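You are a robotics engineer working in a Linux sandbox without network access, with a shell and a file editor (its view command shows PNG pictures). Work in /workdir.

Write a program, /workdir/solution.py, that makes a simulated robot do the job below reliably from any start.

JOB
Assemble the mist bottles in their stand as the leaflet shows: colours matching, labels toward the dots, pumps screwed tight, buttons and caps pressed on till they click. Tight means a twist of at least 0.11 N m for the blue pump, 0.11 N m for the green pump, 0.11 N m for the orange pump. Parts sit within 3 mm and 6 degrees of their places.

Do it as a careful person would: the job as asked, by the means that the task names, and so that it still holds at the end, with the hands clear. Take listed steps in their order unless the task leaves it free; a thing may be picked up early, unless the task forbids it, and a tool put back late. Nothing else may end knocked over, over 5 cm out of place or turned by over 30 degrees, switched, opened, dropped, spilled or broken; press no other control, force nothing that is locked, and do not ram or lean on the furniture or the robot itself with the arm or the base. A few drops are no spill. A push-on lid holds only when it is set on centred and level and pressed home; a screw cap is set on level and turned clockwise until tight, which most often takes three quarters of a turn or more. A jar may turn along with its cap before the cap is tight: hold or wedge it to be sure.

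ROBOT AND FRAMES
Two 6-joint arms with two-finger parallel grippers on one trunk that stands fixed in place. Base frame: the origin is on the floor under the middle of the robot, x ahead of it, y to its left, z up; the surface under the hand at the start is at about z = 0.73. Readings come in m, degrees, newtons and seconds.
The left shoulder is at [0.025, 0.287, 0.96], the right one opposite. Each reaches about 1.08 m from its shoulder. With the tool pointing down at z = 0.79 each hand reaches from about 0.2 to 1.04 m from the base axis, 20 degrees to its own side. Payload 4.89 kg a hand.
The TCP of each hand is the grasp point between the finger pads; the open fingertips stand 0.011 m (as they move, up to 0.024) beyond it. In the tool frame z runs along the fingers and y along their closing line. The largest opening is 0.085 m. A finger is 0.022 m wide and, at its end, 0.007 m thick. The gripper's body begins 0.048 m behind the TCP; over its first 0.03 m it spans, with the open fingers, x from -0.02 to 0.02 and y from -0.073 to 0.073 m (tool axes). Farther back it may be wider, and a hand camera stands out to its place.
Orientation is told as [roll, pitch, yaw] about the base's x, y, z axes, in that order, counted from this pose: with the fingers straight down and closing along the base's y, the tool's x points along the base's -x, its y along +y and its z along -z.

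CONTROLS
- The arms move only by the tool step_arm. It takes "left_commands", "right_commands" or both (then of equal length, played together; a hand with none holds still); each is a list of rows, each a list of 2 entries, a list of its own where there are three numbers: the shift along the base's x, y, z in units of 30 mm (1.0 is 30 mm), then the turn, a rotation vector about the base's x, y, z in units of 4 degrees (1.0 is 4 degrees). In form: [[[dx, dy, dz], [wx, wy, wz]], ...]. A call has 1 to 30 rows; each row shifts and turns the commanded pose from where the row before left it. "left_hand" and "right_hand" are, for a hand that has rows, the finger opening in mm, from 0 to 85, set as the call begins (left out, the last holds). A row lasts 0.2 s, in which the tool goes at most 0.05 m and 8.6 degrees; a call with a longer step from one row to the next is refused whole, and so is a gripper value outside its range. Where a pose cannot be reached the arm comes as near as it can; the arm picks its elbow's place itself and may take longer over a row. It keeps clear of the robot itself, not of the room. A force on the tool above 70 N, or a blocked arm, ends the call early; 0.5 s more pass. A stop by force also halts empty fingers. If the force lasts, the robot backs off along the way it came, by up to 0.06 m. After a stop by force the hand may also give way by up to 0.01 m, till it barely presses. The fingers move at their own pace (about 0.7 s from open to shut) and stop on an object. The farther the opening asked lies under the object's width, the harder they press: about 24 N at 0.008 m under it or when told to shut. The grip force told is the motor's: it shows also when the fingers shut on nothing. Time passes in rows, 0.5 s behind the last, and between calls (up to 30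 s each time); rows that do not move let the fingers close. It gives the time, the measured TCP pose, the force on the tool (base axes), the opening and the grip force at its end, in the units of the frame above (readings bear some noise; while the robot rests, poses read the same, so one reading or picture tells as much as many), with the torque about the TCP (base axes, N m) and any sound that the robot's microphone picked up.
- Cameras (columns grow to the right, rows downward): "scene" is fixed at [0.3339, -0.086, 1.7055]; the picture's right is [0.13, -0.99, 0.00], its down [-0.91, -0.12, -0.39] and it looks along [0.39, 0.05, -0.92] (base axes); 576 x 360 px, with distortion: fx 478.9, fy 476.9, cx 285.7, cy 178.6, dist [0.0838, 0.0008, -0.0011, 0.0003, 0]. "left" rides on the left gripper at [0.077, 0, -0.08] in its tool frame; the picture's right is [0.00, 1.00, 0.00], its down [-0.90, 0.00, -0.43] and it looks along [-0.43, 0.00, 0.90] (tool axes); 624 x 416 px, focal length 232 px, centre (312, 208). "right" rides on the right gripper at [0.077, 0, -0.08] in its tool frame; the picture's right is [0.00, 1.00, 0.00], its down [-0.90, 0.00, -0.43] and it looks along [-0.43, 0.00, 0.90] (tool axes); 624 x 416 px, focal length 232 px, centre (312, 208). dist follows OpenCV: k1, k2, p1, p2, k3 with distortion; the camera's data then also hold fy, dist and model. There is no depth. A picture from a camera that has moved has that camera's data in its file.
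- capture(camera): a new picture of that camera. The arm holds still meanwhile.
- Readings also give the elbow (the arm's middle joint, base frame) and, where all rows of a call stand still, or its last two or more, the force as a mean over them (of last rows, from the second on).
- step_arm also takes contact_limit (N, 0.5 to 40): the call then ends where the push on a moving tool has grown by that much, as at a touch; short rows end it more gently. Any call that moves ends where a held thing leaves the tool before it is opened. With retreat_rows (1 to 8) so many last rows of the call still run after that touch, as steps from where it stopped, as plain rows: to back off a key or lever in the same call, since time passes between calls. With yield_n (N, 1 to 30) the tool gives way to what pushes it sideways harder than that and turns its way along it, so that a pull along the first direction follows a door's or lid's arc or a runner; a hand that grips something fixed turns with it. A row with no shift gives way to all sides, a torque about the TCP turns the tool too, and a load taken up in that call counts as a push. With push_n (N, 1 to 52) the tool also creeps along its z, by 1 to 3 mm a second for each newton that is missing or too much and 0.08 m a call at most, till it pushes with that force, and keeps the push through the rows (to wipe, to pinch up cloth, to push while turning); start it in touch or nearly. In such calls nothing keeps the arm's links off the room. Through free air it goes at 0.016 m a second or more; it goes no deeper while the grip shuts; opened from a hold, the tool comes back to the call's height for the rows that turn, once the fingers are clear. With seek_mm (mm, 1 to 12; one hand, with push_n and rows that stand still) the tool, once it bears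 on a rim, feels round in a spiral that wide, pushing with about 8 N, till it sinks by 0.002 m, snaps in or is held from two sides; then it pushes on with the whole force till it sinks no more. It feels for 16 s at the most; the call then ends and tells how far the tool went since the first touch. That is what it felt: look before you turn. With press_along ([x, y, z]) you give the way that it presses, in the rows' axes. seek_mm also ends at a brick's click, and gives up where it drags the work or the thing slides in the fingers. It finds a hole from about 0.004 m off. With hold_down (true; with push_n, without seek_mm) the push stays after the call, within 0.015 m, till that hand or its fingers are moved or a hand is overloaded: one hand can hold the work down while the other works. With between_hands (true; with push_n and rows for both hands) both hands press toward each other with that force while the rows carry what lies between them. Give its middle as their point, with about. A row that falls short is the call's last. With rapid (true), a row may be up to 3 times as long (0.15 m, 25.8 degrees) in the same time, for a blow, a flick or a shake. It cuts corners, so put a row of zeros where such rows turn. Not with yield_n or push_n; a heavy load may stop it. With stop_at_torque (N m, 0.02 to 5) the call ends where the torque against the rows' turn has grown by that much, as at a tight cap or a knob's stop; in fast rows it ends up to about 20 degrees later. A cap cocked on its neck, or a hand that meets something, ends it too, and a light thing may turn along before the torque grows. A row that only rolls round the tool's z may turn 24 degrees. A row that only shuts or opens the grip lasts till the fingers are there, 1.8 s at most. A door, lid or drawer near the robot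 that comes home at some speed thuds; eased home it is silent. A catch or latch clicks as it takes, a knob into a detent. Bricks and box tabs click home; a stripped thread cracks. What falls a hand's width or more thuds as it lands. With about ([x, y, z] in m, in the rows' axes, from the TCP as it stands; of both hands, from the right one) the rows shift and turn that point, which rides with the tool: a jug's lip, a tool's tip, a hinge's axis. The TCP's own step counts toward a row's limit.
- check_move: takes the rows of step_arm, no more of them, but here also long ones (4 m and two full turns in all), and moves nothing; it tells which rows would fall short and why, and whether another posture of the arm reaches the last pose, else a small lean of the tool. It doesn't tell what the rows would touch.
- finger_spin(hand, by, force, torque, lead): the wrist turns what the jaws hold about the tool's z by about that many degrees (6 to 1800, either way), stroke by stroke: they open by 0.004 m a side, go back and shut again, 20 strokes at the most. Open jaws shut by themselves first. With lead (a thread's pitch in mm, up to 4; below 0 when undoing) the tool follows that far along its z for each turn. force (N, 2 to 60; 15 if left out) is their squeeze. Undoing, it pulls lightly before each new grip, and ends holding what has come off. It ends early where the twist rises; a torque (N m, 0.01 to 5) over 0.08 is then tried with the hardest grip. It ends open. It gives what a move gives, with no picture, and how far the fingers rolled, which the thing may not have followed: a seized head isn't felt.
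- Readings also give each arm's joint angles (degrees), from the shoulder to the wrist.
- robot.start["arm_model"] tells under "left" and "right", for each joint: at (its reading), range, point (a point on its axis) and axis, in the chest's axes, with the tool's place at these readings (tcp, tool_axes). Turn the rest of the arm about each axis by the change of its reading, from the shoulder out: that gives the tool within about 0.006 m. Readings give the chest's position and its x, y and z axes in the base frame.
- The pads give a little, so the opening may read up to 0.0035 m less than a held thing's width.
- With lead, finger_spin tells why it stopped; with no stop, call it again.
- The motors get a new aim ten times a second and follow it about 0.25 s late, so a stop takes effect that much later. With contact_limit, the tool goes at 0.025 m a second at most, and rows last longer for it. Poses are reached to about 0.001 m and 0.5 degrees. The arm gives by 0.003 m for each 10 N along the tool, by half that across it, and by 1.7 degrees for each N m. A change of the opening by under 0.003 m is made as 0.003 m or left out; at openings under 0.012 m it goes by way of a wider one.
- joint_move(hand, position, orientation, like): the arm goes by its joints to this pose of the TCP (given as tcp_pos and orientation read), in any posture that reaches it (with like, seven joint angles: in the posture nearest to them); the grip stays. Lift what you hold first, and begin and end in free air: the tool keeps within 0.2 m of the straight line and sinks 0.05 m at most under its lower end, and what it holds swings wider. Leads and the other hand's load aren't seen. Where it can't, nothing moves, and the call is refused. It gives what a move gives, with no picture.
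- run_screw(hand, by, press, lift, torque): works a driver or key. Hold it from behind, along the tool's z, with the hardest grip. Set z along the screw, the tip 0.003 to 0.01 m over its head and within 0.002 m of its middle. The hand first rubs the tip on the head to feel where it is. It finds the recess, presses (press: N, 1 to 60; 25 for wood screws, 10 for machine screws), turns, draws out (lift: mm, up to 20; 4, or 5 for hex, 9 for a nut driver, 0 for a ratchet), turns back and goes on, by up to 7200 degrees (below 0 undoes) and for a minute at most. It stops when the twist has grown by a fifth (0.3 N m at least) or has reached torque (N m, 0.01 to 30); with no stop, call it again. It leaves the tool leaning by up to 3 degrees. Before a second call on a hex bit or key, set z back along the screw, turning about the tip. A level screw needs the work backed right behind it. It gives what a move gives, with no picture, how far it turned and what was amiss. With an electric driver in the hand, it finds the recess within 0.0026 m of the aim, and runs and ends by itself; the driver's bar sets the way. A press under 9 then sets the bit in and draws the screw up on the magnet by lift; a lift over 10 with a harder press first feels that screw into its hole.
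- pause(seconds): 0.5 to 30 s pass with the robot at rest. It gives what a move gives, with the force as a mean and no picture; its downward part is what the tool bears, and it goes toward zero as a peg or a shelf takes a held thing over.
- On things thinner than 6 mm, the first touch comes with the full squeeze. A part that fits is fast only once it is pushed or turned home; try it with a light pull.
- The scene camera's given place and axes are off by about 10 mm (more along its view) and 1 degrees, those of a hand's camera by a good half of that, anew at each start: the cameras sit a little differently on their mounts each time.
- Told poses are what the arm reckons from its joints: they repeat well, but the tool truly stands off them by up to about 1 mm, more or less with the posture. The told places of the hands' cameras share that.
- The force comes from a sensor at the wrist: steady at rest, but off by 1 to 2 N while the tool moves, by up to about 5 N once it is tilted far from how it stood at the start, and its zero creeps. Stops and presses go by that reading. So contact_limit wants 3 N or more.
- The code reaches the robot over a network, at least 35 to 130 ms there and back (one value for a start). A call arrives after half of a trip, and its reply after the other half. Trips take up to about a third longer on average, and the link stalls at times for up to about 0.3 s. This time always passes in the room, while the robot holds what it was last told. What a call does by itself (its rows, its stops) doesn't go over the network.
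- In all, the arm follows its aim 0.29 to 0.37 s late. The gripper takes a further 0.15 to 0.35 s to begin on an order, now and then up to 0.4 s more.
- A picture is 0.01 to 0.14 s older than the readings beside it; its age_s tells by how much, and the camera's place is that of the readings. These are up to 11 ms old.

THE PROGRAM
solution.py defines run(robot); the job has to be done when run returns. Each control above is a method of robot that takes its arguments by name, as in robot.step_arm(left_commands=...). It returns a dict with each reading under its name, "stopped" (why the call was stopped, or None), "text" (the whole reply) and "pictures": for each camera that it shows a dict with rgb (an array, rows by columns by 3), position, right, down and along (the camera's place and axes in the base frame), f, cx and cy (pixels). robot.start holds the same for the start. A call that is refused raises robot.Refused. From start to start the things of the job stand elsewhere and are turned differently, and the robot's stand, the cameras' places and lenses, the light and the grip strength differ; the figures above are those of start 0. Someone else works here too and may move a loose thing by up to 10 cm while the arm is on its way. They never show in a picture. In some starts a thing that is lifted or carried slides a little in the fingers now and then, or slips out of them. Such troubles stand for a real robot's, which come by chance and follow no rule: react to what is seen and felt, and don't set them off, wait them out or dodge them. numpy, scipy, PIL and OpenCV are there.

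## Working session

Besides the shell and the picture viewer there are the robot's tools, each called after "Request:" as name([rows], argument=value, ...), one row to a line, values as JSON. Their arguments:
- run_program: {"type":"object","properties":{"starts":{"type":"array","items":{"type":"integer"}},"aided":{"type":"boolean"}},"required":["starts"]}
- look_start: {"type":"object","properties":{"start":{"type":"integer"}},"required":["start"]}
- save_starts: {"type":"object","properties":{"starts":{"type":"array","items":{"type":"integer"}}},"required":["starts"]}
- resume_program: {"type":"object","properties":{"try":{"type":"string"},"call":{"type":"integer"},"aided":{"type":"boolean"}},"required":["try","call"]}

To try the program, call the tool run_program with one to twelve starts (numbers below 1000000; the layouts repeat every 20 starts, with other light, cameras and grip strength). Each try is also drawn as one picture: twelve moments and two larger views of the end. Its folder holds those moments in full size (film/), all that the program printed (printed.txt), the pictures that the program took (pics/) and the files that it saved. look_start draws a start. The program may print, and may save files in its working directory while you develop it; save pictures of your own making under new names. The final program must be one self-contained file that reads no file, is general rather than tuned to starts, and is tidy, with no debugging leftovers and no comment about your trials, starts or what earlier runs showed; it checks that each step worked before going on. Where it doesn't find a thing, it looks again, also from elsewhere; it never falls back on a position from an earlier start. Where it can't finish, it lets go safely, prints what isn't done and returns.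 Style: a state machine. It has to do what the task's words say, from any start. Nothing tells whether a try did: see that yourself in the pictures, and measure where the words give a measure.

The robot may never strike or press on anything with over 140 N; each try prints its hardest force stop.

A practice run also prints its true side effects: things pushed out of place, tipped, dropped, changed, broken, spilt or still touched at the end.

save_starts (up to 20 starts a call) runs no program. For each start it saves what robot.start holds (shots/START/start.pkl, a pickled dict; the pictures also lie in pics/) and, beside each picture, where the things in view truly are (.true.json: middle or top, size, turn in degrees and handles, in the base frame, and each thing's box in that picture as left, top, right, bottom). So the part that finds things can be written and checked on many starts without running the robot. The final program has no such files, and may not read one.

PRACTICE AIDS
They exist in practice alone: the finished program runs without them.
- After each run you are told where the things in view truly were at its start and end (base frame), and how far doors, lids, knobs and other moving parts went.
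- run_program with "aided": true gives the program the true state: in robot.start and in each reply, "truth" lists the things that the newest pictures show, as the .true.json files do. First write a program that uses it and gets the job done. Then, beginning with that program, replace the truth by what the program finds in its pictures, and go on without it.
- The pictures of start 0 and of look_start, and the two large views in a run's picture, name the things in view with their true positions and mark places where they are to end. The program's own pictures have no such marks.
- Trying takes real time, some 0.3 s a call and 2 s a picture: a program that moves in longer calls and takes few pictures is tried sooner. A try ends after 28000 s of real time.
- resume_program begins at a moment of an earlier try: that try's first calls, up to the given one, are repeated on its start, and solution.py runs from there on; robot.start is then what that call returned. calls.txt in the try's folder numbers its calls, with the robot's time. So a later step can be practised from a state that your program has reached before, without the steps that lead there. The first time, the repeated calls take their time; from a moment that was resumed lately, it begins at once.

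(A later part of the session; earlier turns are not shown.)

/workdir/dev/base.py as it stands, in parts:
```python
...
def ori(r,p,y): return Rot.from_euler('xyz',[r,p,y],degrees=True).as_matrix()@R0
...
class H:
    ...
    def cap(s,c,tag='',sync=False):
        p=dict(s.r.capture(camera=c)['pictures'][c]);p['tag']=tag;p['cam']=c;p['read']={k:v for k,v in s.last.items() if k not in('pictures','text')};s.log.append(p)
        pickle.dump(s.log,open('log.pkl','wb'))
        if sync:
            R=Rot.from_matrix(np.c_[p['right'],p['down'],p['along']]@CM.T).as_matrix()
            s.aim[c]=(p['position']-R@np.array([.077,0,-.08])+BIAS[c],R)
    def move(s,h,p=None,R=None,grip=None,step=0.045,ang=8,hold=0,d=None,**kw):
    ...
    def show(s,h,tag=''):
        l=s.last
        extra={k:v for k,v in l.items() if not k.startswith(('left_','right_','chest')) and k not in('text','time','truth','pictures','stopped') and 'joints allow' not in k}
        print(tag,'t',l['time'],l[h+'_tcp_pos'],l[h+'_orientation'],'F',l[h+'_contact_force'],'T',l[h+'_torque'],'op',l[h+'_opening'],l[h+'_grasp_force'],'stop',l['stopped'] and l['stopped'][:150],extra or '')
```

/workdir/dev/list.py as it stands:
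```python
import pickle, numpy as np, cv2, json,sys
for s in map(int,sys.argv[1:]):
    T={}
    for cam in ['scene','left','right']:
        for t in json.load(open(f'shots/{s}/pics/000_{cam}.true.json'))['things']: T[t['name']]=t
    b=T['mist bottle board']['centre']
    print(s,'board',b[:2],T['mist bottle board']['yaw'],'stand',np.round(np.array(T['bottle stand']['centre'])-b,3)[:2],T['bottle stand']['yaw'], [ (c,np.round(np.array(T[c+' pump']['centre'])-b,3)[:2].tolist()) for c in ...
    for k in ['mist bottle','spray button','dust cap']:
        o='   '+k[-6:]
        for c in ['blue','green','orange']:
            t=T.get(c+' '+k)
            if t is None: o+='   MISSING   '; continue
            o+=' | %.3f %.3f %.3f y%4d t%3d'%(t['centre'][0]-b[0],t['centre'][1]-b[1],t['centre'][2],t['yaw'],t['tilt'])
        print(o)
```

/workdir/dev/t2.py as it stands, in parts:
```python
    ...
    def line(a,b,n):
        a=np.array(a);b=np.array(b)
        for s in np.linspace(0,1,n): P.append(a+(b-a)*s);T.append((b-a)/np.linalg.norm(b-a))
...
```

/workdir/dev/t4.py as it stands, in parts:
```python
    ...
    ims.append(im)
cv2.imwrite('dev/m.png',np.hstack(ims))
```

```bash
cd /workdir && cat > dev/lg.py <<'E'
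# lg.py run cols scale [crop x0,y0,x1,y1 in rotated picture] [indices]
import pickle,cv2,numpy as np,sys,glob
L=pickle.load(open(glob.glob(f'runs/{sys.argv[1]}*/log.pkl')[0],'rb'))
cols,sc=int(sys.argv[2]),float(sys.argv[3])
x0,y0,x1,y1=map(int,sys.argv[4].split(',')) if len(sys.argv)>4 else (0,0,624,416)
idx=list(map(int,sys.argv[5].split(','))) if len(sys.argv)>5 else range(len(L))
ims=[]
for i in idx:
    p=L[i];im=cv2.resize(p['rgb'][::-1,::-1,::-1][y0:y1,x0:x1],None,fx=sc,fy=sc,interpolation=cv2.INTER_CUBIC)
    cv2.putText(im,f"{i} {p['cam'][0]} {p['tag']}",(5,15),0,0.5,(0,255,255),1);ims.append(im)
while len(ims)%cols: ims.append(ims[0]*0)
cv2.imwrite('dev/m.png',np.vstack([np.hstack(ims[i:i+cols]) for i in range(0,len(ims),cols)]))
E
head -8 runs/006*/printed.txt | cut -c1-420; python3 dev/lg.py 006 5 1.1 162,40,462,400
```

```text
grip t 6.6 [0.8499, 0.1414, 0.8352] [-0.1, 0.0, -5.0] F [0.2, 0.0, 0.3] T [-0.01, 0.03, 0.0] op 0.0354 21.3 stop None 
lift t 8.1 [0.85, 0.1418, 0.9057] [-0.1, 0.0, -5.0] F [0.2, -0.2, -0.3] T [0.03, 0.04, 0.0] op 0.0354 20.6 stop None 
down t 14.9 [0.6746, -0.0002, 0.8432] [-0.1, -0.1, -0.2] F [0.3, 0.6, 0.8] T [-0.08, 0.04, 0.02] op 0.0354 21.7 stop stopped in row 13 (left hand): the force on the tool changed by as much as was asked; the commanded pose now lies on the row's line, as far along as t {'stopped in row 13 (left hand)': "the force on the tool changed by as much as was asked; the commanded pose now lies on the row's line, as far along as
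open t 16.4 [0.6746, -0.0002, 0.8432] [-0.1, -0.1, -0.2] F [0.3, 0.2, 0.4] T [-0.02, 0.05, 0.02] op 0.0452 0.1 stop None 
side t 20.8 [0.6601, 0.1711, 0.8809] [0.1, -50.0, -70.1] F [-1.0, 0.7, -0.2] T [-0.16, -0.12, 0.12] op 0.0853 0.1 stop None 
grip t 26.9 [0.7999, -0.1699, 0.8565] [0.1, -0.1, -0.1] F [0.2, -0.2, 0.4] T [0.03, 0.01, 0.02] op 0.0255 19.1 stop None 
lift t 29.4 [0.7996, -0.1702, 0.9713] [0.1, -0.1, 0.0] F [-0.1, -0.5, -0.3] T [0.11, 0.0, -0.01] op 0.0255 19.2 stop None 
down t 39.0 [0.6743, 0.0004, 0.8748] [0.1, -0.2, 0.0] F [0.2, 0.3, 1.1] T [0.0, -0.05, 0.02] op 0.0255 18.7 stop stopped in row 27 (right hand): the force on the tool changed by as much as was asked; the commanded pose now lies on the row's line, as far along as  {'stopped in row 27 (right hand)': "the force on the tool changed by as much as was asked; the commanded pose now lies on the row's line, as far along as th
```

View /workdir/dev/m.png

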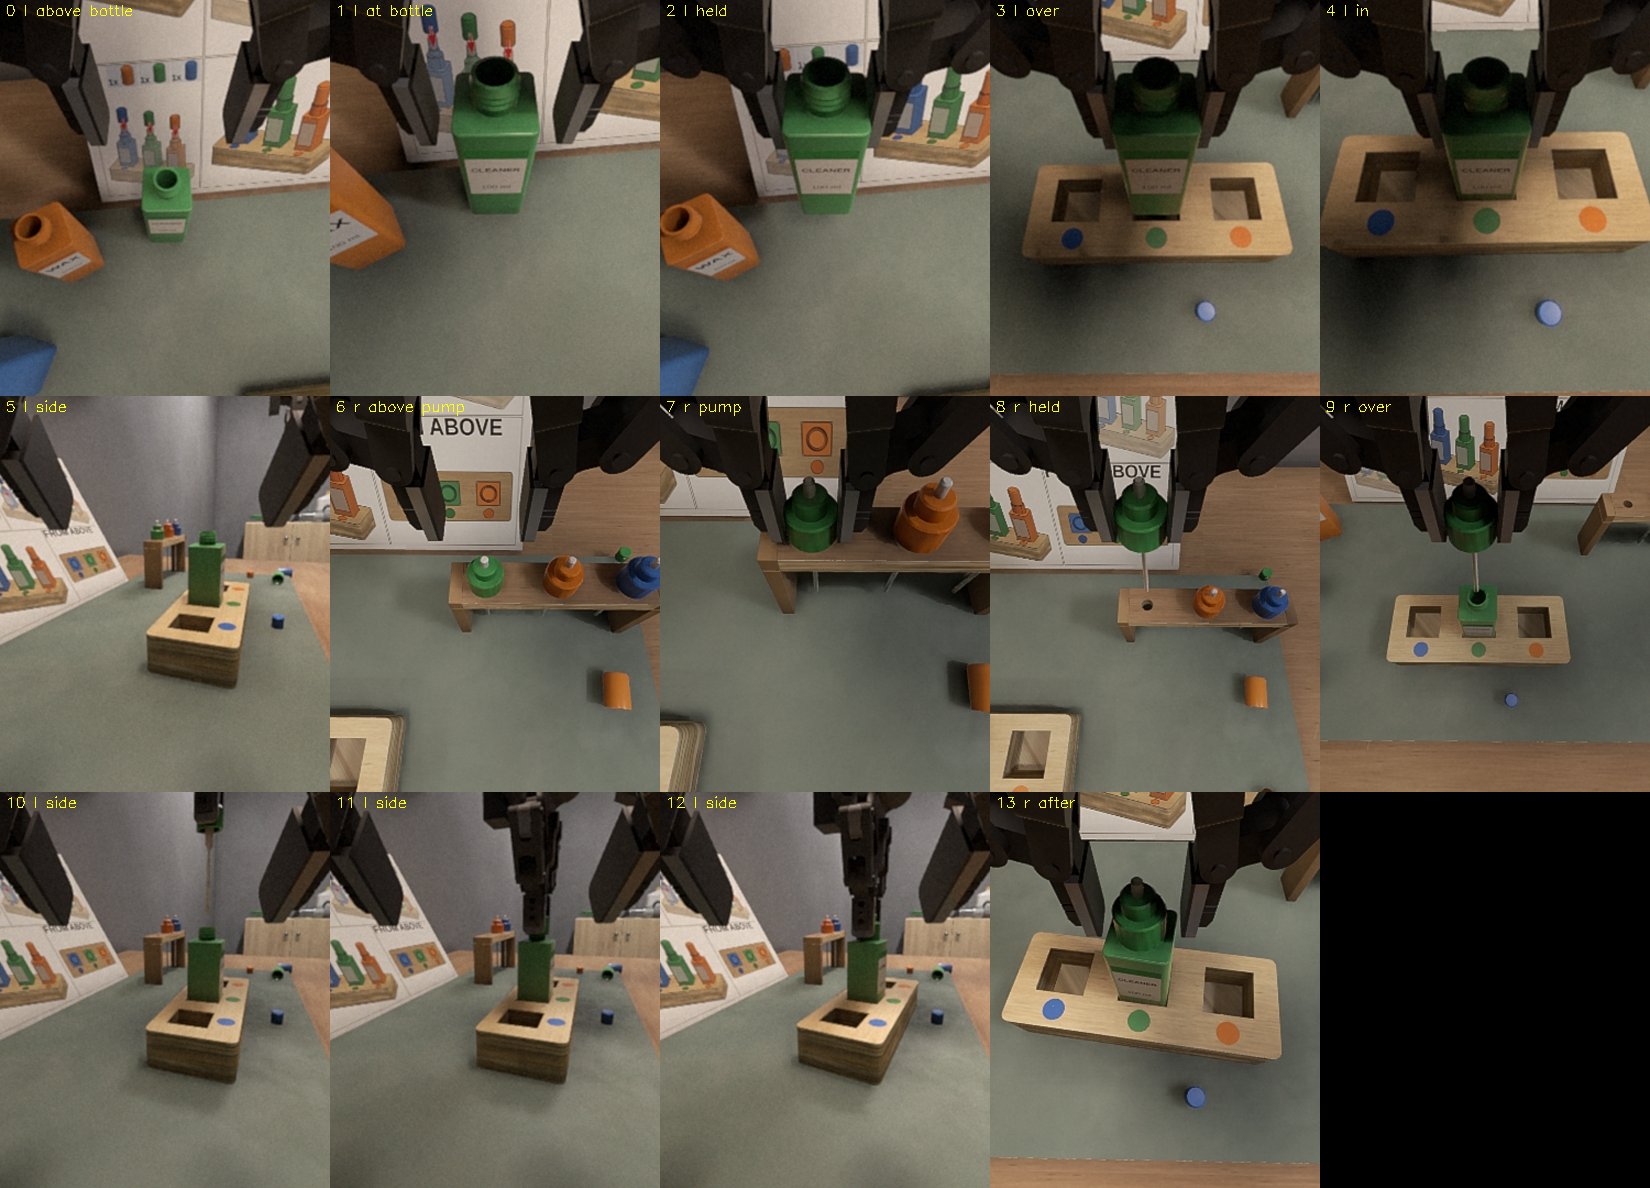

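```bash
cd /workdir && tail -6 runs/006*/calls.txt; cat dev/base.py - > solution.py <<'E'
def run(robot):
    h=H(robot);L,Rr='left','right'
    h.cap(L,'s',True)
    R=ori(0,-50,0)
    c=np.array([.638,.061,.778]); p=c-R@np.array([.011,0,.0213])
    h.move(L,[.55,.2,.88],R,grip=50);h.show(L,'a')
    h.move(L,p+[-.03,0,.04],R);h.show(L,'b')
    h.move(L,p+[0,0,.006],R,step=.02);h.show(L,'c')
    h.move(L,p-[0,0,.004],R,step=.002,contact_limit=4);h.show(L,'touch %s'%p)
    h.move(L,push_n=15,press_along=[0,0,-1],hold_down=True,hold=2);h.show(L,'hold')
    for by in (600,60,60,60,60):
        h.last=robot.finger_spin(hand=Rr,by=by,torque=0.16,lead=3);h.show(Rr,'spin');h.show(L,'   ');h.cap(Rr,'after')
        print([(t['name'],t['centre'],t['yaw']) for t in robot.capture(camera='scene')['truth'] if t['name'] in('green pump','green mist bottle','bottle stand')])
E
```

```text
27 32.9 s step_arm
28 39.0 s step_arm
29 39.1 s capture
30 91.9 s finger_spin
31 92.0 s capture
32 92.1 s capture
```

Request:
resume_program(try="runs/006_start0", call=28, aided=true)

```text
start 0: the program ran to its end; ended at 145 s after 21 calls; force stops 0; side effects: bottle stand is still touched; picture: runs/007_start0/film.png
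truly, at the start (base frame, m): blue mist bottle middle [0.744, 0.267, 0.795], turned 159.0 degrees; green mist bottle middle [0.85, 0.142, 0.795], turned -95.0 degrees; orange mist bottle middle [0.826, 0.228, 0.795], turned -68.0 degrees; blue pump middle [0.8, -0.28, 0.807], turned -90.0 degrees; blue spray button middle [0.595, -0.036, 0.749], turned 77.0 degrees; blue dust cap middle [0.56, -0.362, 0.741], turned -92.0 degrees; green pump middle [0.8, -0.17, 0.807], turned -90.0 degrees; green spray button middle [0.873, -0.325, 0.749], turned -97.0 degrees; green dust cap middle [0.585, -0.255, 0.753], turned 88.0 degrees; orange pump middle [0.8, -0.225, 0.807], turned -90.0 degrees; orange spray button middle [0.635, -0.288, 0.749], turned -135.0 degrees; orange dust cap middle [0.728, -0.289, 0.753], turned 173.0 degrees; bottle stand middle [0.669, 0.0, 0.76], turned -90.0 degrees; mist bottle board middle [0.715, 0.0, 0.78], turned -90.0 degrees
truly, at the end (base frame, m): blue mist bottle middle [0.744, 0.267, 0.795], turned 159.0 degrees; green mist bottle middle [0.675, 0.0, 0.803], turned -89.0 degrees; orange mist bottle middle [0.826, 0.228, 0.795], turned -68.0 degrees; blue pump middle [0.8, -0.28, 0.807], turned -90.0 degrees; blue spray button middle [0.595, -0.036, 0.749], turned 77.0 degrees; blue dust cap middle [0.56, -0.362, 0.741], turned -92.0 degrees; green pump middle [0.675, 0.0, 0.82], turned -89.0 degrees; green spray button middle [0.873, -0.325, 0.749], turned -97.0 degrees; green dust cap middle [0.583, -0.255, 0.753], turned 176.0 degrees; orange pump middle [0.8, -0.225, 0.807], turned -90.0 degrees; orange spray button middle [0.635, -0.288, 0.749], turned -135.0 degrees; orange dust cap middle [0.728, -0.287, 0.753], turned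 83.0 degrees; bottle stand middle [0.669, 0.0, 0.76], turned -90.0 degrees; mist bottle board middle [0.715, 0.0, 0.78], turned -90.0 degrees; mist bottle leaflet middle [0.983, 0.0, 0.863], turned -90.0 degrees
p 0.0507 1.5 stop None 
spin t 89.6 [0.6742, -0.0002, 0.8703] [0.9, -0.4, -59.7] F [0.3, 0.0, 0.3] T [0.0, 0.03, 0.01] op 0.0388 0.1 stop None {'fingers rolled': 600.0, 'strokes': 5}
    t 89.6 [0.6282, 0.06, 0.7996] [0.0, -50.6, 0.0] F [-1.3, 0.4, 14.5] T [0.17, -0.07, 0.02] op 0.0507 1.1 stop None {'fingers rolled': 600.0, 'strokes': 5}
[('green mist bottle', [0.675, 0.0, 0.803], -92.0), ('green pump', [0.675, 0.0, 0.821], 32.0), ('bottle stand', [0.669, 0.0, 0.76], -90.0)]
spin t 97.0 [0.674, -0.0005, 0.8699] [0.8, 0.6, -119.5] F [0.0, 0.0, -0.2] T [-0.01, -0.01, -0.01] op 0.0388 0.1 stop None {'fingers rolled': 60.0, 'strokes': 1}
    t 97.0 [0.6282, 0.06, 0.7996] [0.0, -50.6, 0.0] F [-1.3, 0.7, 14.3] T [0.13, -0.09, 0.0] op 0.0507 1.6 stop None {'fingers rolled': 60.0, 'strokes': 1}
[('green mist bottle', [0.675, 0.0, 0.803], -92.0), ('green pump', [0.675, 0.0, 0.82], -27.0), ('bottle stand', [0.669, 0.0, 0.76], -90.0)]
spin t 110.8 [0.6743, -0.0006, 0.8697] [1.1, 0.7, -124.6] F [-0.2, -0.1, 0.2] T [0.03, -0.06, 0.0] op 0.0391 0.1 stop None {'fingers rolled': 60.0, 'strokes': 1}
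    t 110.8 [0.6282, 0.06, 0.7996] [0.0, -50.6, 0.0] F [-1.4, 0.4, 14.4] T [0.17, -0.08, 0.01] op 0.0507 1.0 stop None {'fingers rolled': 60.0, 'strokes': 1}
[('green mist bottle', [0.675, 0.0, 0.803], -92.0), ('green pump', [0.675, 0.0, 0.82], -80.0), ('bottle stand', [0.669, 0.0, 0.76], -90.0)]
spin t 131.8 [0.6736, -0.0007, 0.8701] [1.0, -0.7, -75.8] F [0.4, -0.6, -0.1] T [0.08, 0.05, 0.01] op 0.0384 0.1 stop the twist at the wrist rose to the torque asked for {'fingers rolled': 7.0, 'strokes': 2}
    t 131.8 [0.6282, 0.06, 0.7996] [0.0, -50.6, 0.0] F [-1.3, 0.1, 14.3] T [0.17, -0.08, 0.02] op 0.0507 0.8 stop the twist at the wrist rose to the torque asked for {'fingers rolled': 7.0, 'strokes': 2}
[('green mist bottle', [0.675, 0.0, 0.803], -89.0), ('green pump', [0.675, 0.0, 0.82], -89.0), ('bottle stand', [0.669, 0.0, 0.76], -90.0)]
spin t 144.9 [0.6734, -0.0005, 0.8705] [1.0, -0.7, -85.3] F [0.2, 0.1, 0.3] T [0.0, 0.04, 0.0] op 0.0388 0.0 stop the twist at the wrist rose to the torque asked for {'fingers rolled': 6.0, 'strokes': 2}
    t 144.9 [0.6282, 0.06, 0.7996] [0.0, -50.6, 0.0] F [-1.2, 0.6, 14.2] T [0.14, -0.08, -0.05] op 0.0507 1.3 stop the twist at the wrist rose to the torque asked for {'fingers rolled': 6.0, 'strokes': 2}
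[('green mist bottle', [0.675, 0.0, 0.803], -89.0), ('green pump', [0.675, 0.0, 0.82], -89.0), ('bottle stand', [0.669, 0.0, 0.76], -90.0)]
```

```bash
cd /workdir; cat runs/007*/printed.txt | cut -c1-420 | head -12; python3 dev/lg.py 007 6 1 162,40,462,400
```

```text
a t 41.7 [0.5496, 0.2002, 0.8805] [-0.1, -49.9, 0.0] F [-0.7, -0.4, 0.3] T [0.05, 0.01, 0.02] op 0.05 0.0 stop None 
b t 43.3 [0.5981, 0.0604, 0.8404] [0.2, -49.8, -0.2] F [-1.2, -0.3, 0.1] T [0.02, -0.03, 0.0] op 0.05 0.1 stop None 
c t 44.6 [0.6282, 0.0606, 0.8072] [0.1, -49.8, -0.2] F [-1.4, 0.2, 0.5] T [-0.04, -0.02, -0.05] op 0.05 0.1 stop None 
touch [0.6288 0.061  0.8001] t 46.6 [0.6283, 0.0604, 0.7999] [0.0, -49.8, -0.1] F [-1.1, -0.2, 1.4] T [-0.02, -0.02, 0.01] op 0.05 0.2 stop stopped in row 6 (left hand): the force on the tool changed by as much as was asked; the commanded pose now lies on the row's line, as far along as th {'stopped in row 6 (left hand)': "the force on the tool changed by as much as was asked; the commanded pose now lies on the row's
hold t 48.1 [0.6282, 0.0602, 0.7996] [0.0, -50.6, 0.0] F [-1.9, 1.4, 16.8] T [0.17, -0.11, -0.08] op 0.0507 1.5 stop None 
spin t 89.6 [0.6742, -0.0002, 0.8703] [0.9, -0.4, -59.7] F [0.3, 0.0, 0.3] T [0.0, 0.03, 0.01] op 0.0388 0.1 stop None {'fingers rolled': 600.0, 'strokes': 5}
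    t 89.6 [0.6282, 0.06, 0.7996] [0.0, -50.6, 0.0] F [-1.3, 0.4, 14.5] T [0.17, -0.07, 0.02] op 0.0507 1.1 stop None {'fingers rolled': 600.0, 'strokes': 5}
[('green mist bottle', [0.675, 0.0, 0.803], -92.0), ('green pump', [0.675, 0.0, 0.821], 32.0), ('bottle stand', [0.669, 0.0, 0.76], -90.0)]
spin t 97.0 [0.674, -0.0005, 0.8699] [0.8, 0.6, -119.5] F [0.0, 0.0, -0.2] T [-0.01, -0.01, -0.01] op 0.0388 0.1 stop None {'fingers rolled': 60.0, 'strokes': 1}
    t 97.0 [0.6282, 0.06, 0.7996] [0.0, -50.6, 0.0] F [-1.3, 0.7, 14.3] T [0.13, -0.09, 0.0] op 0.0507 1.6 stop None {'fingers rolled': 60.0, 'strokes': 1}
[('green mist bottle', [0.675, 0.0, 0.803], -92.0), ('green pump', [0.675, 0.0, 0.82], -27.0), ('bottle stand', [0.669, 0.0, 0.76], -90.0)]
spin t 110.8 [0.6743, -0.0006, 0.8697] [1.1, 0.7, -124.6] F [-0.2, -0.1, 0.2] T [0.03, -0.06, 0.0] op 0.0391 0.1 stop None {'fingers rolled': 60.0, 'strokes': 1}
```

```bash
cd /workdir && tail -2 runs/007*/calls.txt; cat dev/base.py - > solution.py <<'E'
def run(robot):
    h=H(robot);L,Rr='left','right'
    h.move(Rr,d=[0,0,.07]);h.move(Rr,[.62,-.2,.95],ori(0,0,0),grip=30,hold=2);h.cap(Rr,'s',True)
    h.cap(L,'s',True);h.move(L,d=[-.02,0,.03]);h.move(L,[.62,.15,.9],ori(0,-55,-60),grip=85)
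    h.move(Rr,[.5945,-.036,.93],ori(0,0,0));h.move(Rr,[.5945,-.036,.7703],hold=1);h.move(Rr,grip=6);h.show(Rr,'grip');h.cap(Rr,'button')
    h.move(Rr,d=[0,0,.15]);h.move(Rr,[.6744,0,.915],hold=2);h.cap(Rr,'over');h.cap(L,'side')
    h.move(Rr,[.6744,0,.88],contact_limit=4,step=.002);h.show(Rr,'touch');h.cap(Rr,'touch');h.cap(L,'side')
    for i in range(7):
        h.move(Rr,d=[0,0,-.001],hold=2);h.show(Rr,'push')
        if h.last[Rr+'_contact_force'][2]>25:break
    h.cap(Rr,'pushed')
    h.move(Rr,d=[0,0,.003]);h.show(Rr,'up')
    h.move(Rr,grip=30);h.move(Rr,d=[0,0,.04],hold=2);h.cap(L,'side');h.cap(Rr,'done',True)
    print([(t['name'],t['centre'],t['yaw']) for t in robot.capture(camera='scene')['truth'] if 'blue sp' in t['name'] or 'green' in t['name']])
    h.move(Rr,[.583,-.255,.93],ori(0,0,0),grip=38)
    R=ori(0,45,-90);off=np.array([0,0,.0241-.003])
    p=np.array([.583,-.255,.753])-R@off
    h.move(Rr,p-R[:,2]*.05,R,hold=2);h.cap(Rr,'pre')
    h.move(Rr,p,R,step=.02,hold=1);h.show(Rr,'at');h.move(Rr,grip=14);h.show(Rr,'grip');h.cap(Rr,'cap')
    h.move(Rr,d=[0,0,.06]);R=ori(0,-45,0);p=np.array([.60,-.2,.7565])-R@off
    h.move(Rr,p+[0,0,.06],R,hold=2);h.cap(Rr,'turned')
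    h.move(Rr,p+[0,0,.005],R);h.move(Rr,p-[0,0,.004],contact_limit=3,step=.002);h.show(Rr,'set %s'%p);h.cap(Rr,'set')
    h.move(Rr,grip=38);h.move(Rr,d=[0,0,.05]);h.move(Rr,[.6,-.2,.82],ori(0,0,0),hold=2);h.cap(Rr,'standing',True)
    print([(t['name'],t['centre'],t['tilt']) for t in robot.capture(camera='scene')['truth'] if 'green du' in t['name']])
    h.move(Rr,[.6,-.2,.776],step=.02,hold=1);h.move(Rr,grip=14);h.show(Rr,'grip');h.cap(Rr,'cap')
    h.move(Rr,d=[0,0,.16]);h.move(Rr,[.6744,0,.93],hold=2);h.cap(Rr,'over')
    h.move(Rr,[.6744,0,.88],contact_limit=4,step=.003);h.show(Rr,'touch');h.cap(Rr,'touch');h.cap(L,'side')
    for i in range(9):
        h.move(Rr,d=[0,0,-.001],hold=2);h.show(Rr,'push')
        if h.last[Rr+'_contact_force'][2]>25:break
    h.move(Rr,d=[0,0,.003]);h.show(Rr,'up')
    h.move(Rr,grip=38);h.move(Rr,d=[0,0,.04],hold=2);h.cap(L,'side');h.cap(Rr,'done',True)
E
```

```text
48 145.0 s capture
49 145.2 s capture
```

Request:
resume_program(try="runs/007_start0", call=47, aided=true)

```text
start 0: the program ran to its end; ended at 229 s after 71 calls; force stops 0; side effects: none; picture: runs/008_start0/film.png
truly, at the start (base frame, m): blue mist bottle middle [0.744, 0.267, 0.795], turned 159.0 degrees; green mist bottle middle [0.85, 0.142, 0.795], turned -95.0 degrees; orange mist bottle middle [0.826, 0.228, 0.795], turned -68.0 degrees; blue pump middle [0.8, -0.28, 0.807], turned -90.0 degrees; blue spray button middle [0.595, -0.036, 0.749], turned 77.0 degrees; blue dust cap middle [0.56, -0.362, 0.741], turned -92.0 degrees; green pump middle [0.8, -0.17, 0.807], turned -90.0 degrees; green spray button middle [0.873, -0.325, 0.749], turned -97.0 degrees; green dust cap middle [0.585, -0.255, 0.753], turned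 88.0 degrees; orange pump middle [0.8, -0.225, 0.807], turned -90.0 degrees; orange spray button middle [0.635, -0.288, 0.749], turned -135.0 degrees; orange dust cap middle [0.728, -0.289, 0.753], turned 173.0 degrees; bottle stand middle [0.669, 0.0, 0.76], turned -90.0 degrees; mist bottle board middle [0.715, 0.0, 0.78], turned -90.0 degrees
truly, at the end (base frame, m): blue mist bottle middle [0.744, 0.267, 0.795], turned 159.0 degrees; green mist bottle middle [0.675, 0.0, 0.803], turned -89.0 degrees; orange mist bottle middle [0.826, 0.228, 0.795], turned -68.0 degrees; blue pump middle [0.8, -0.28, 0.807], turned -90.0 degrees; blue dust cap middle [0.56, -0.362, 0.741], turned -92.0 degrees; green pump middle [0.675, 0.0, 0.82], turned -89.0 degrees; green dust cap middle [0.675, 0.0, 0.875], turned -168.0 degrees; orange pump middle [0.8, -0.225, 0.807], turned -90.0 degrees; orange spray button middle [0.635, -0.288, 0.749], turned -135.0 degrees; orange dust cap middle [0.728, -0.287, 0.753], turned 83.0 degrees; bottle stand middle [0.669, 0.0, 0.76], turned -90.0 degrees; mist bottle board middle [0.715, 0.0, 0.78], turned -90.0 degrees; mist bottle leaflet middle [0.983, 0.0, 0.863], turned -90.0 degrees
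2, 45.2, -89.8] F [-2.3, 0.5, 3.0] T [-0.39, -0.24, -0.23] op 0.0381 0.1 stop None 
grip t 188.2 [0.5825, -0.2706, 0.7689] [0.2, 45.2, -89.8] F [-2.1, 0.5, 3.0] T [-0.41, -0.22, -0.21] op 0.0218 19.0 stop None 
set [ 0.5851 -0.2     0.7714] t 196.6 [0.584, -0.2003, 0.7718] [0.0, -44.8, 0.0] F [1.0, -0.1, 0.9] T [0.02, 0.16, 0.03] op 0.0218 19.1 stop stopped in row 5 (right hand): the force on the tool changed by as much as was asked; the commanded pose now lies on the row's line, as far along as t {'stopped in row 5 (right hand)': "the force on the tool changed by as much as was asked; the commanded pose now lies on the row's line, as far along as the tool got"}
[('green dust cap', [0.6, -0.2, 0.756], 0)]
grip t 204.7 [0.6005, -0.1999, 0.7759] [0.0, 0.1, 0.0] F [0.1, 0.7, 0.6] T [-0.1, 0.0, 0.01] op 0.0218 18.6 stop None 
touch t 212.2 [0.6753, 0.0003, 0.8954] [0.0, 0.1, 0.0] F [0.3, -0.6, 2.0] T [0.06, 0.01, -0.02] op 0.0218 18.7 stop stopped in row 15 (right hand): the force on the tool changed by as much as was asked; the commanded pose now lies on the row's line, as far along as  {'stopped in row 15 (right hand)': "the force on the tool changed by as much as was asked; the commanded pose now lies on the row's line, as far along as the tool got"}
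push t 213.8 [0.6753, 0.0004, 0.8954] [0.0, 0.1, 0.0] F [0.4, -0.4, 3.1] T [0.06, 0.03, -0.02] op 0.0218 18.9 stop None 
push t 215.2 [0.6754, 0.0004, 0.8953] [0.0, 0.1, 0.0] F [0.2, -0.2, 4.8] T [0.01, 0.04, -0.02] op 0.0218 18.4 stop None 
push t 216.5 [0.6751, 0.0001, 0.8952] [0.1, 0.0, 0.0] F [0.6, 0.2, 7.1] T [-0.01, 0.06, -0.01] op 0.0218 19.0 stop None 
push t 217.9 [0.6754, 0.0004, 0.8951] [0.0, 0.0, 0.0] F [0.5, -0.1, 9.2] T [-0.01, 0.11, -0.01] op 0.0218 19.0 stop None 
push t 219.2 [0.6754, 0.0001, 0.8942] [0.1, 0.0, 0.0] F [0.1, 0.4, 8.8] T [-0.03, 0.02, 0.01] op 0.0218 19.4 stop None {'heard': 'snap'}
push t 220.6 [0.675, 0.0002, 0.8941] [0.1, -0.1, 0.0] F [0.7, 0.4, 10.6] T [-0.09, 0.01, 0.0] op 0.0218 18.2 stop None 
push t 221.9 [0.6755, 0.0004, 0.8941] [0.0, 0.0, 0.0] F [-0.3, 0.0, 12.8] T [-0.1, 0.04, 0.0] op 0.0218 19.1 stop None 
push t 223.2 [0.6753, -0.0001, 0.894] [0.1, -0.1, 0.0] F [0.6, 0.6, 14.9] T [-0.04, 0.09, -0.01] op 0.0218 18.7 stop None 
push t 224.6 [0.6759, 0.0003, 0.8938] [0.1, -0.1, 0.0] F [-0.1, 0.3, 16.1] T [-0.11, 0.07, -0.02] op 0.0218 19.1 stop None 
up t 225.5 [0.6756, 0.0004, 0.8939] [0.0, -0.2, 0.0] F [0.7, 0.3, 11.0] T [-0.1, -0.01, -0.02] op 0.0218 18.6 stop None
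```

```bash
cd /workdir; cat runs/008*/printed.txt | cut -c1-220 | head -24; python3 dev/lg.py 008 7 1.3 212,60,412,300
```

```text
grip t 158.4 [0.5945, -0.0354, 0.7701] [0.1, 0.2, -0.1] F [-0.3, 0.5, 0.7] T [-0.07, -0.03, 0.0] op 0.0136 20.9 stop None 
touch t 164.8 [0.6743, 0.0006, 0.8981] [0.1, 0.2, -0.1] F [0.4, 0.1, 2.1] T [-0.04, 0.07, 0.01] op 0.0136 21.1 stop stopped in row 12 (right hand): the force on the tool changed by as much as was asked; the commanded pos
push t 166.4 [0.6743, 0.0006, 0.898] [0.1, 0.1, -0.1] F [0.3, 0.3, 3.5] T [-0.07, 0.06, 0.01] op 0.0136 21.1 stop None 
push t 167.7 [0.6744, 0.0006, 0.898] [0.2, 0.1, -0.1] F [0.3, 0.2, 5.4] T [-0.06, 0.07, 0.01] op 0.0136 21.3 stop None 
push t 169.1 [0.6746, 0.0008, 0.8979] [0.2, 0.0, -0.1] F [0.2, 0.1, 7.4] T [-0.06, 0.07, 0.01] op 0.0136 20.9 stop None 
push t 170.4 [0.6743, 0.0005, 0.8979] [0.2, 0.0, -0.1] F [0.3, -0.2, 8.9] T [0.04, 0.02, 0.02] op 0.0136 20.9 stop None 
push t 171.8 [0.6747, 0.0008, 0.8978] [0.2, 0.0, -0.1] F [-0.1, -0.3, 10.8] T [0.0, 0.04, 0.02] op 0.0136 21.0 stop None 
push t 173.1 [0.6751, 0.0005, 0.8977] [0.2, -0.1, -0.1] F [-0.4, 0.0, 12.8] T [-0.03, 0.02, 0.01] op 0.0136 21.7 stop None 
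push t 174.5 [0.6749, 0.0006, 0.8971] [0.2, -0.1, -0.1] F [-0.1, -0.3, 13.1] T [-0.02, 0.01, 0.03] op 0.0136 20.8 stop None 
up t 175.5 [0.6749, 0.0003, 0.8971] [0.2, 0.0, -0.1] F [0.1, -0.1, 7.2] T [0.01, 0.03, 0.0] op 0.0136 21.1 stop None 
[('green mist bottle', [0.675, 0.0, 0.803], -90.0), ('blue spray button', [0.675, 0.001, 0.877], 76.0), ('green pump', [0.675, 0.0, 0.82], -89.0), ('green dust cap', [0.583, -0.255, 0.753], 176.0)]
at t 186.6 [0.5825, -0.2705, 0.7688] [0.2, 45.2, -89.8] F [-2.3, 0.5, 3.0] T [-0.39, -0.24, -0.23] op 0.0381 0.1 stop None 
grip t 188.2 [0.5825, -0.2706, 0.7689] [0.2, 45.2, -89.8] F [-2.1, 0.5, 3.0] T [-0.41, -0.22, -0.21] op 0.0218 19.0 stop None 
set [ 0.5851 -0.2     0.7714] t 196.6 [0.584, -0.2003, 0.7718] [0.0, -44.8, 0.0] F [1.0, -0.1, 0.9] T [0.02, 0.16, 0.03] op 0.0218 19.1 stop stopped in row 5 (right hand): the force on the tool changed by as much as was 
[('green dust cap', [0.6, -0.2, 0.756], 0)]
grip t 204.7 [0.6005, -0.1999, 0.7759] [0.0, 0.1, 0.0] F [0.1, 0.7, 0.6] T [-0.1, 0.0, 0.01] op 0.0218 18.6 stop None 
touch t 212.2 [0.6753, 0.0003, 0.8954] [0.0, 0.1, 0.0] F [0.3, -0.6, 2.0] T [0.06, 0.01, -0.02] op 0.0218 18.7 stop stopped in row 15 (right hand): the force on the tool changed by as much as was asked; the commanded pos
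push t 213.8 [0.6753, 0.0004, 0.8954] [0.0, 0.1, 0.0] F [0.4, -0.4, 3.1] T [0.06, 0.03, -0.02] op 0.0218 18.9 stop None 
push t 215.2 [0.6754, 0.0004, 0.8953] [0.0, 0.1, 0.0] F [0.2, -0.2, 4.8] T [0.01, 0.04, -0.02] op 0.0218 18.4 stop None 
push t 216.5 [0.6751, 0.0001, 0.8952] [0.1, 0.0, 0.0] F [0.6, 0.2, 7.1] T [-0.01, 0.06, -0.01] op 0.0218 19.0 stop None 
push t 217.9 [0.6754, 0.0004, 0.8951] [0.0, 0.0, 0.0] F [0.5, -0.1, 9.2] T [-0.01, 0.11, -0.01] op 0.0218 19.0 stop None 
push t 219.2 [0.6754, 0.0001, 0.8942] [0.1, 0.0, 0.0] F [0.1, 0.4, 8.8] T [-0.03, 0.02, 0.01] op 0.0218 19.4 stop None {'heard': 'snap'}
push t 220.6 [0.675, 0.0002, 0.8941] [0.1, -0.1, 0.0] F [0.7, 0.4, 10.6] T [-0.09, 0.01, 0.0] op 0.0218 18.2 stop None 
push t 221.9 [0.6755, 0.0004, 0.8941] [0.0, 0.0, 0.0] F [-0.3, 0.0, 12.8] T [-0.1, 0.04, 0.0] op 0.0218 19.1 stop None 
```

View /workdir/dev/m.png

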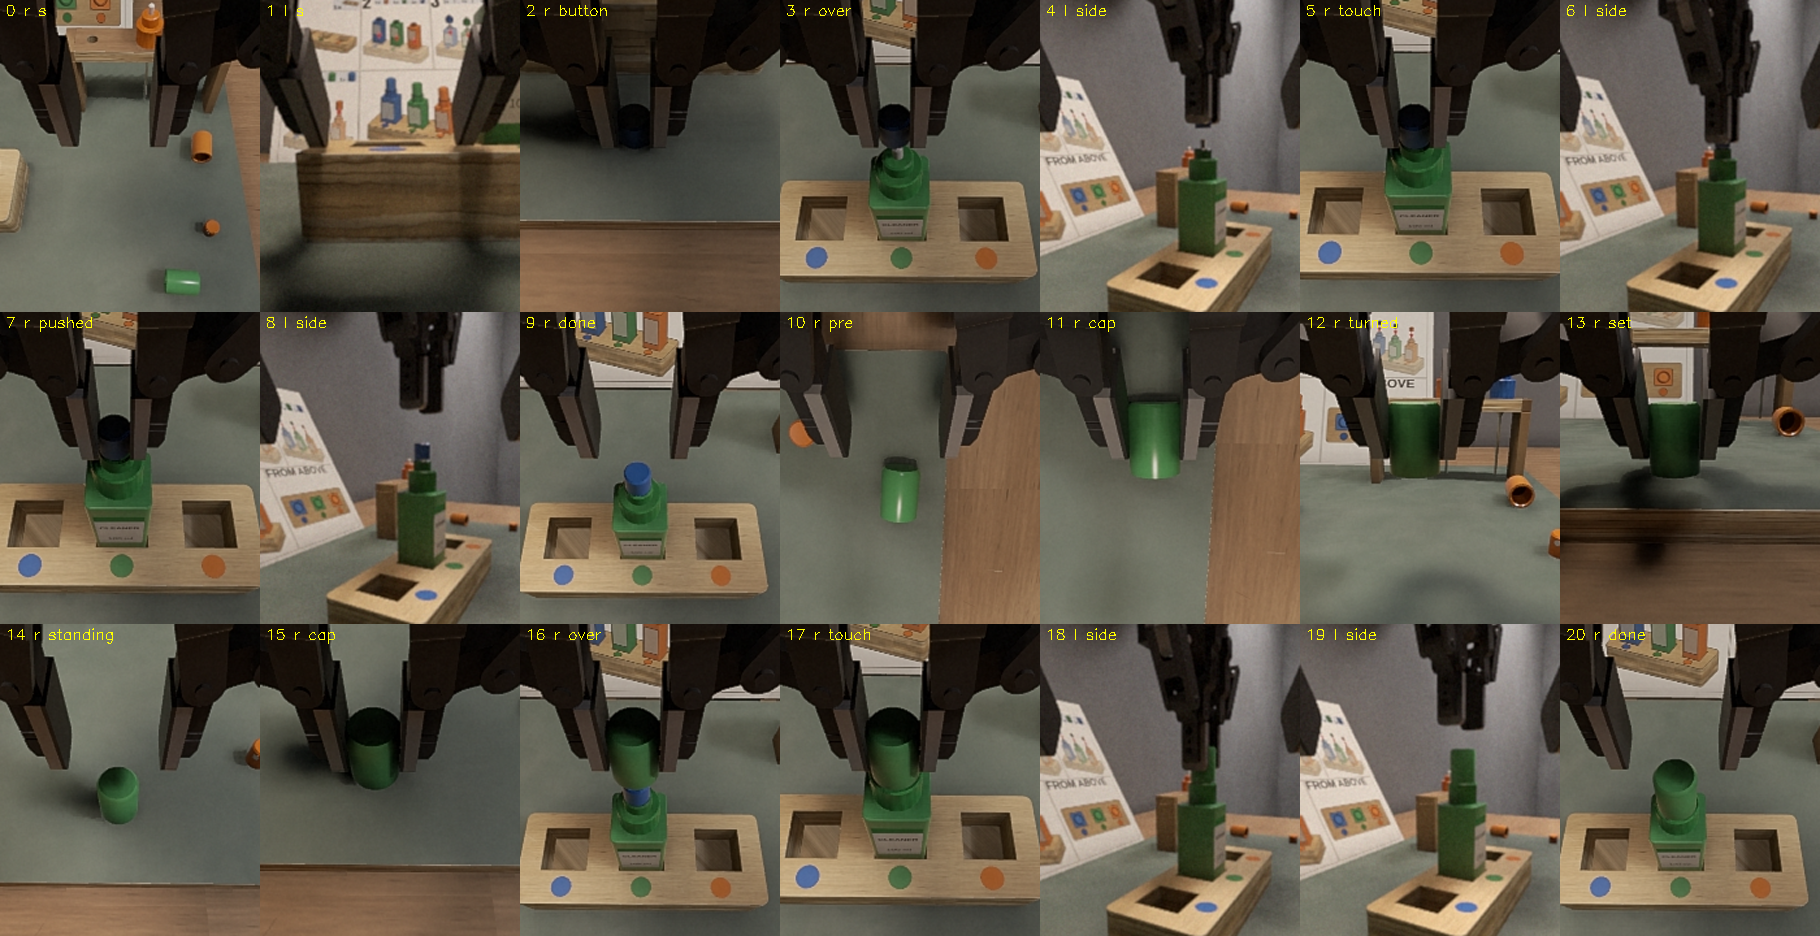

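Request:
save_starts(starts=[20,21,22,23,24,25,26,27,28,29,30,31,32,33,34,35,36,37,38,39])

```text
shots/20: start.pkl, pics/000_scene.true.json, pics/000_right.true.json, pics/000_left.true.json
shots/21: start.pkl, pics/000_scene.true.json, pics/000_right.true.json, pics/000_left.true.json
shots/22: start.pkl, pics/000_scene.true.json, pics/000_right.true.json, pics/000_left.true.json
shots/23: start.pkl, pics/000_scene.true.json, pics/000_right.true.json, pics/000_left.true.json
shots/24: start.pkl, pics/000_scene.true.json, pics/000_right.true.json, pics/000_left.true.json
shots/25: start.pkl, pics/000_scene.true.json, pics/000_right.true.json, pics/000_left.true.json
shots/26: start.pkl, pics/000_scene.true.json, pics/000_right.true.json, pics/000_left.true.json
shots/27: start.pkl, pics/000_scene.true.json, pics/000_right.true.json, pics/000_left.true.json
shots/28: start.pkl, pics/000_scene.true.json, pics/000_right.true.json, pics/000_left.true.json
shots/29: start.pkl, pics/000_scene.true.json, pics/000_right.true.json, pics/000_left.true.json
shots/30: start.pkl, pics/000_scene.true.json, pics/000_right.true.json, pics/000_left.true.json
shots/31: start.pkl, pics/000_scene.true.json, pics/000_right.true.json, pics/000_left.true.json
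shots/32: start.pkl, pics/000_scene.true.json, pics/000_right.true.json, pics/000_left.true.json
shots/33: start.pkl, pics/000_scene.true.json, pics/000_right.true.json, pics/000_left.true.json
shots/34: start.pkl, pics/000_scene.true.json, pics/000_right.true.json, pics/000_left.true.json
shots/35: start.pkl, pics/000_scene.true.json, pics/000_right.true.json, pics/000_left.true.json
shots/36: start.pkl, pics/000_scene.true.json, pics/000_right.true.json, pics/000_left.true.json
shots/37: start.pkl, pics/000_scene.true.json, pics/000_right.true.json, pics/000_left.true.json
shots/38: start.pkl, pics/000_scene.true.json, pics/000_right.true.json, pics/000_left.true.json
shots/39: start.pkl, pics/000_scene.true.json, pics/000_right.true.json, pics/000_left.true.json
```

```bash
cd /workdir
cat > dev/t5.py <<'E'
import pickle,cv2,numpy as np,json
ims=[]
for s in range(40):
    d=pickle.load(open(f'shots/{s}/start.pkl','rb'))
    im=cv2.resize(d['pictures']['right' if s%2 else 'left']['rgb'][::-1,::-1,::-1][60:330],None,fx=.42,fy=.42,interpolation=cv2.INTER_AREA)
    cv2.putText(im,str(s),(5,15),0,0.5,(0,255,255),1);ims.append(im)
ims+=[ims[0]*0]*2
cv2.imwrite('dev/m.png',np.vstack([np.hstack(ims[i:i+7]) for i in range(0,42,7)]))
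E
python3 dev/t5.py; python3 dev/list.py 4 24 | cut -c1-130
```

```text
4 board [0.665, 0.05] -90.0 stand [-0.046  0.   ] -90.0 [('blue', [0.085, -0.28]), ('green', [0.085, -0.17]), ('orange', [0.085, -
   bottle | -0.099 0.229 0.795 y 167 t  0 | 0.090 0.115 0.795 y -21 t  0 | -0.253 0.194 0.747 y  83 t 90
   button | -0.067 -0.303 0.749 y 171 t  0 | -0.040 -0.137 0.749 y -67 t  0 | -0.150 -0.165 0.749 y -71 t  0
   st cap | -0.126 -0.305 0.753 y-112 t 90 | 0.046 -0.360 0.744 y-101 t180 | 0.024 -0.235 0.753 y-105 t 90
24 board [0.665, 0.05] -90.0 stand [-0.046  0.   ] -90.0 [('blue', [0.085, -0.28]), ('green', [0.085, -0.17]), ('orange', [0.085, 
   bottle | -0.099 0.229 0.795 y 167 t  0 | 0.090 0.115 0.795 y -21 t  0 | -0.253 0.194 0.747 y  83 t 90
   button | -0.067 -0.303 0.749 y 171 t  0 | -0.040 -0.137 0.749 y -67 t  0 | -0.150 -0.165 0.749 y -71 t  0
   st cap | -0.126 -0.305 0.753 y-112 t 90 | 0.046 -0.360 0.744 y-101 t180 | 0.024 -0.235 0.753 y-105 t 90
```

View /workdir/dev/m.png

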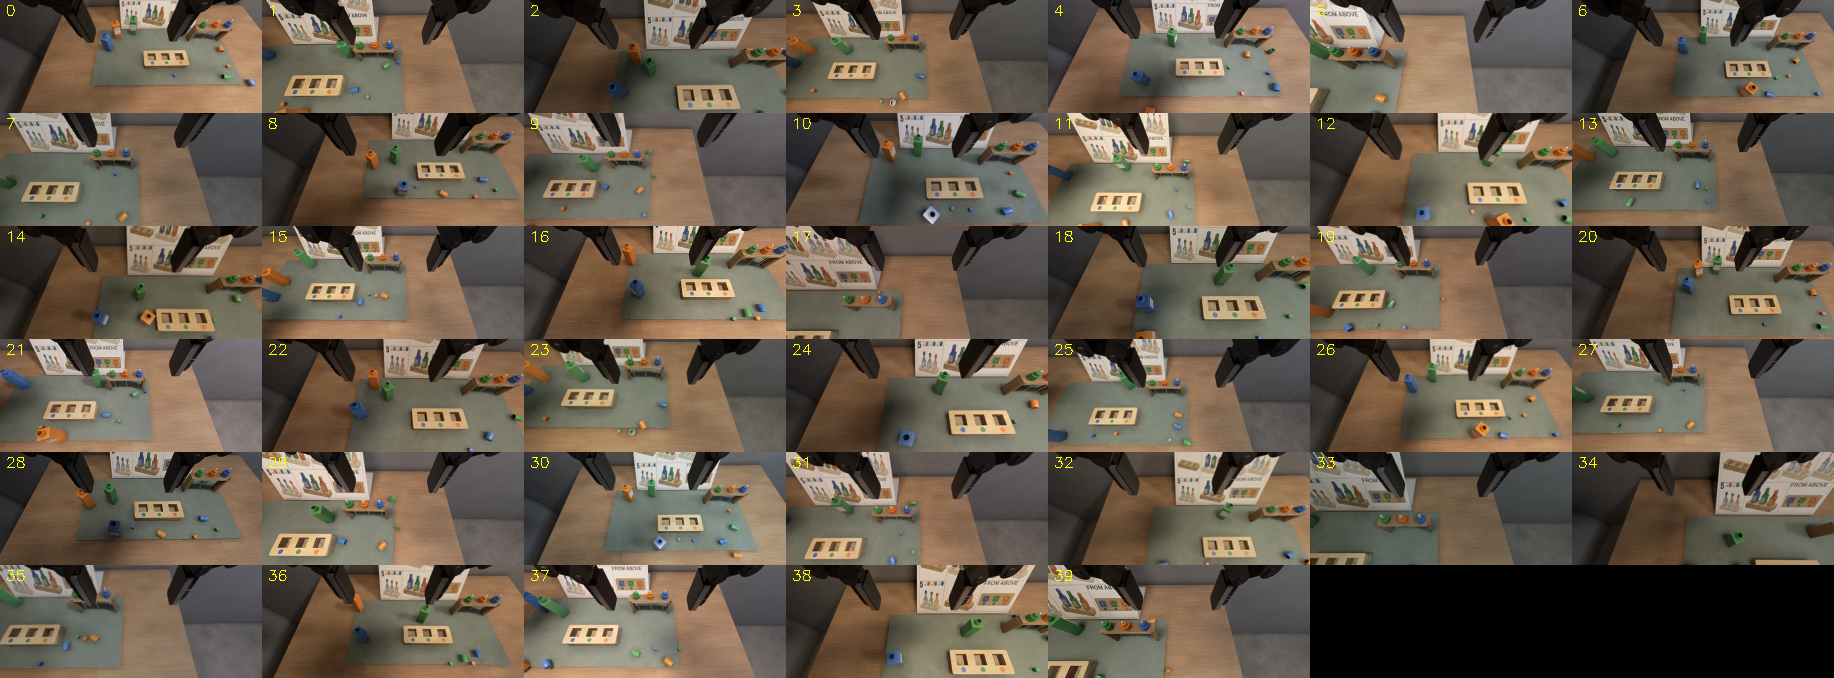

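```bash
cd /workdir && cat > dev/t6.py <<'E'
import pickle,cv2,numpy as np,json
rng=np.random.default_rng(0)
can=np.full((800,1600,3),255,np.uint8);B=[]
def plot(px,col,n,off=0):
    if len(px)==0:return
    px=px[rng.choice(len(px),min(n,len(px)),replace=False)]+4
    a=np.log(px[:,0]/px[:,1]);b=np.log(px[:,2]/px[:,1])
    for x,y in zip(a,b): cv2.circle(can,(int(off+400+x*300),int(300-y*300)),1,col,-1)
for s in range(40):
  d=pickle.load(open(f'shots/{s}/start.pkl','rb'))
  for cam in('left','right'):
    p=d['pictures'][cam];T={t['name']:t for t in json.load(open(f'shots/{s}/pics/000_{cam}.true.json'))['things']}
    if 'mist bottle board' not in T: continue
    b=np.array(T['mist bottle board']['centre']);R=np.c_[p['right'],p['down'],p['along']]
    im=cv2.GaussianBlur(p['rgb'].astype('f'),(0,0),.6)
    def samp(P):
        q=(P-p['position'])@R;u=np.round(q[:,:2]/q[:,2:]*p['f']+[311.5,207.5]).astype(int);ok=(u[:,0]>0)&(u[:,0]<624)&(u[:,1]>0)&(u[:,1]<255)
        return im[u[ok,1],u[ok,0]]
    g=lambda x0,x1,y0,y1,z:np.c_[rng.uniform(x0,x1,3000)+b[0],rng.uniform(y0,y1,3000)+b[1],np.full(3000,z)]
    bd=samp(g(-.15,.14,-.31,.31,.742))
    if len(bd)<300: continue
    w=np.median(bd/bd[:,1:2],0);B.append(np.r_[w,np.median(bd[:,1])]);im/=w
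    plot(samp(g(-.15,.14,-.31,.31,.742)),(128,128,128),60)
    plot(samp(np.r_[g(-.33,-.18,-.4,.4,.73),g(-.2,.2,.35,.45,.73),g(-.2,.2,-.45,-.35,.73)]),(40,70,110),100)
    plot(samp(g(-.08,-.01,-.09,.09,.778)),(0,200,220),30)
    for n,t in T.items():
        c=n.split()[0]
        if c in('blue','green','orange') and 'pump' not in n:
            x0,y0,x1,y1=t['box'];cx,cy=(x0+x1)/2,(y0+y1)/2;rx,ry=(x1-x0)*.17,(y1-y0)*.17
            if cy>255 or cy<8 or cx<8 or cx>616: continue
            plot(im[int(cy-ry):int(cy+ry)+1,int(cx-rx):int(cx+rx)+1].reshape(-1,3),{'blue':(255,0,0),'green':(0,160,0),'orange':(0,100,255)}[c],12,800)
for off in(0,800):
  for v in np.arange(-1.25,1.5,.25):
    cv2.line(can,(int(off+400+v*300),0),(int(off+400+v*300),800),(200,200,200));cv2.putText(can,'%.2f'%v,(int(off+400+v*300),12),0,.4,(0,0,0))
    cv2.line(can,(off,int(300+v*300)),(off+800,int(300+v*300)),(200,200,200));cv2.putText(can,'%.2f'%-v,(off,int(300+v*300)),0,.4,(0,0,0))
cv2.imwrite('dev/m.png',can);B=np.array(B);print(B.min(0),np.median(B,0),B.max(0))
E
python3 dev/t6.py
```

```text
Traceback (most recent call last):
  File "/workdir/dev/t6.py", line 29, in <module>
    x0,y0,x1,y1=t['box'];cx,cy=(x0+x1)/2,(y0+y1)/2;rx,ry=(x1-x0)*.17,(y1-y0)*.17
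                ~^^^^^^^
KeyError: 'box'
```

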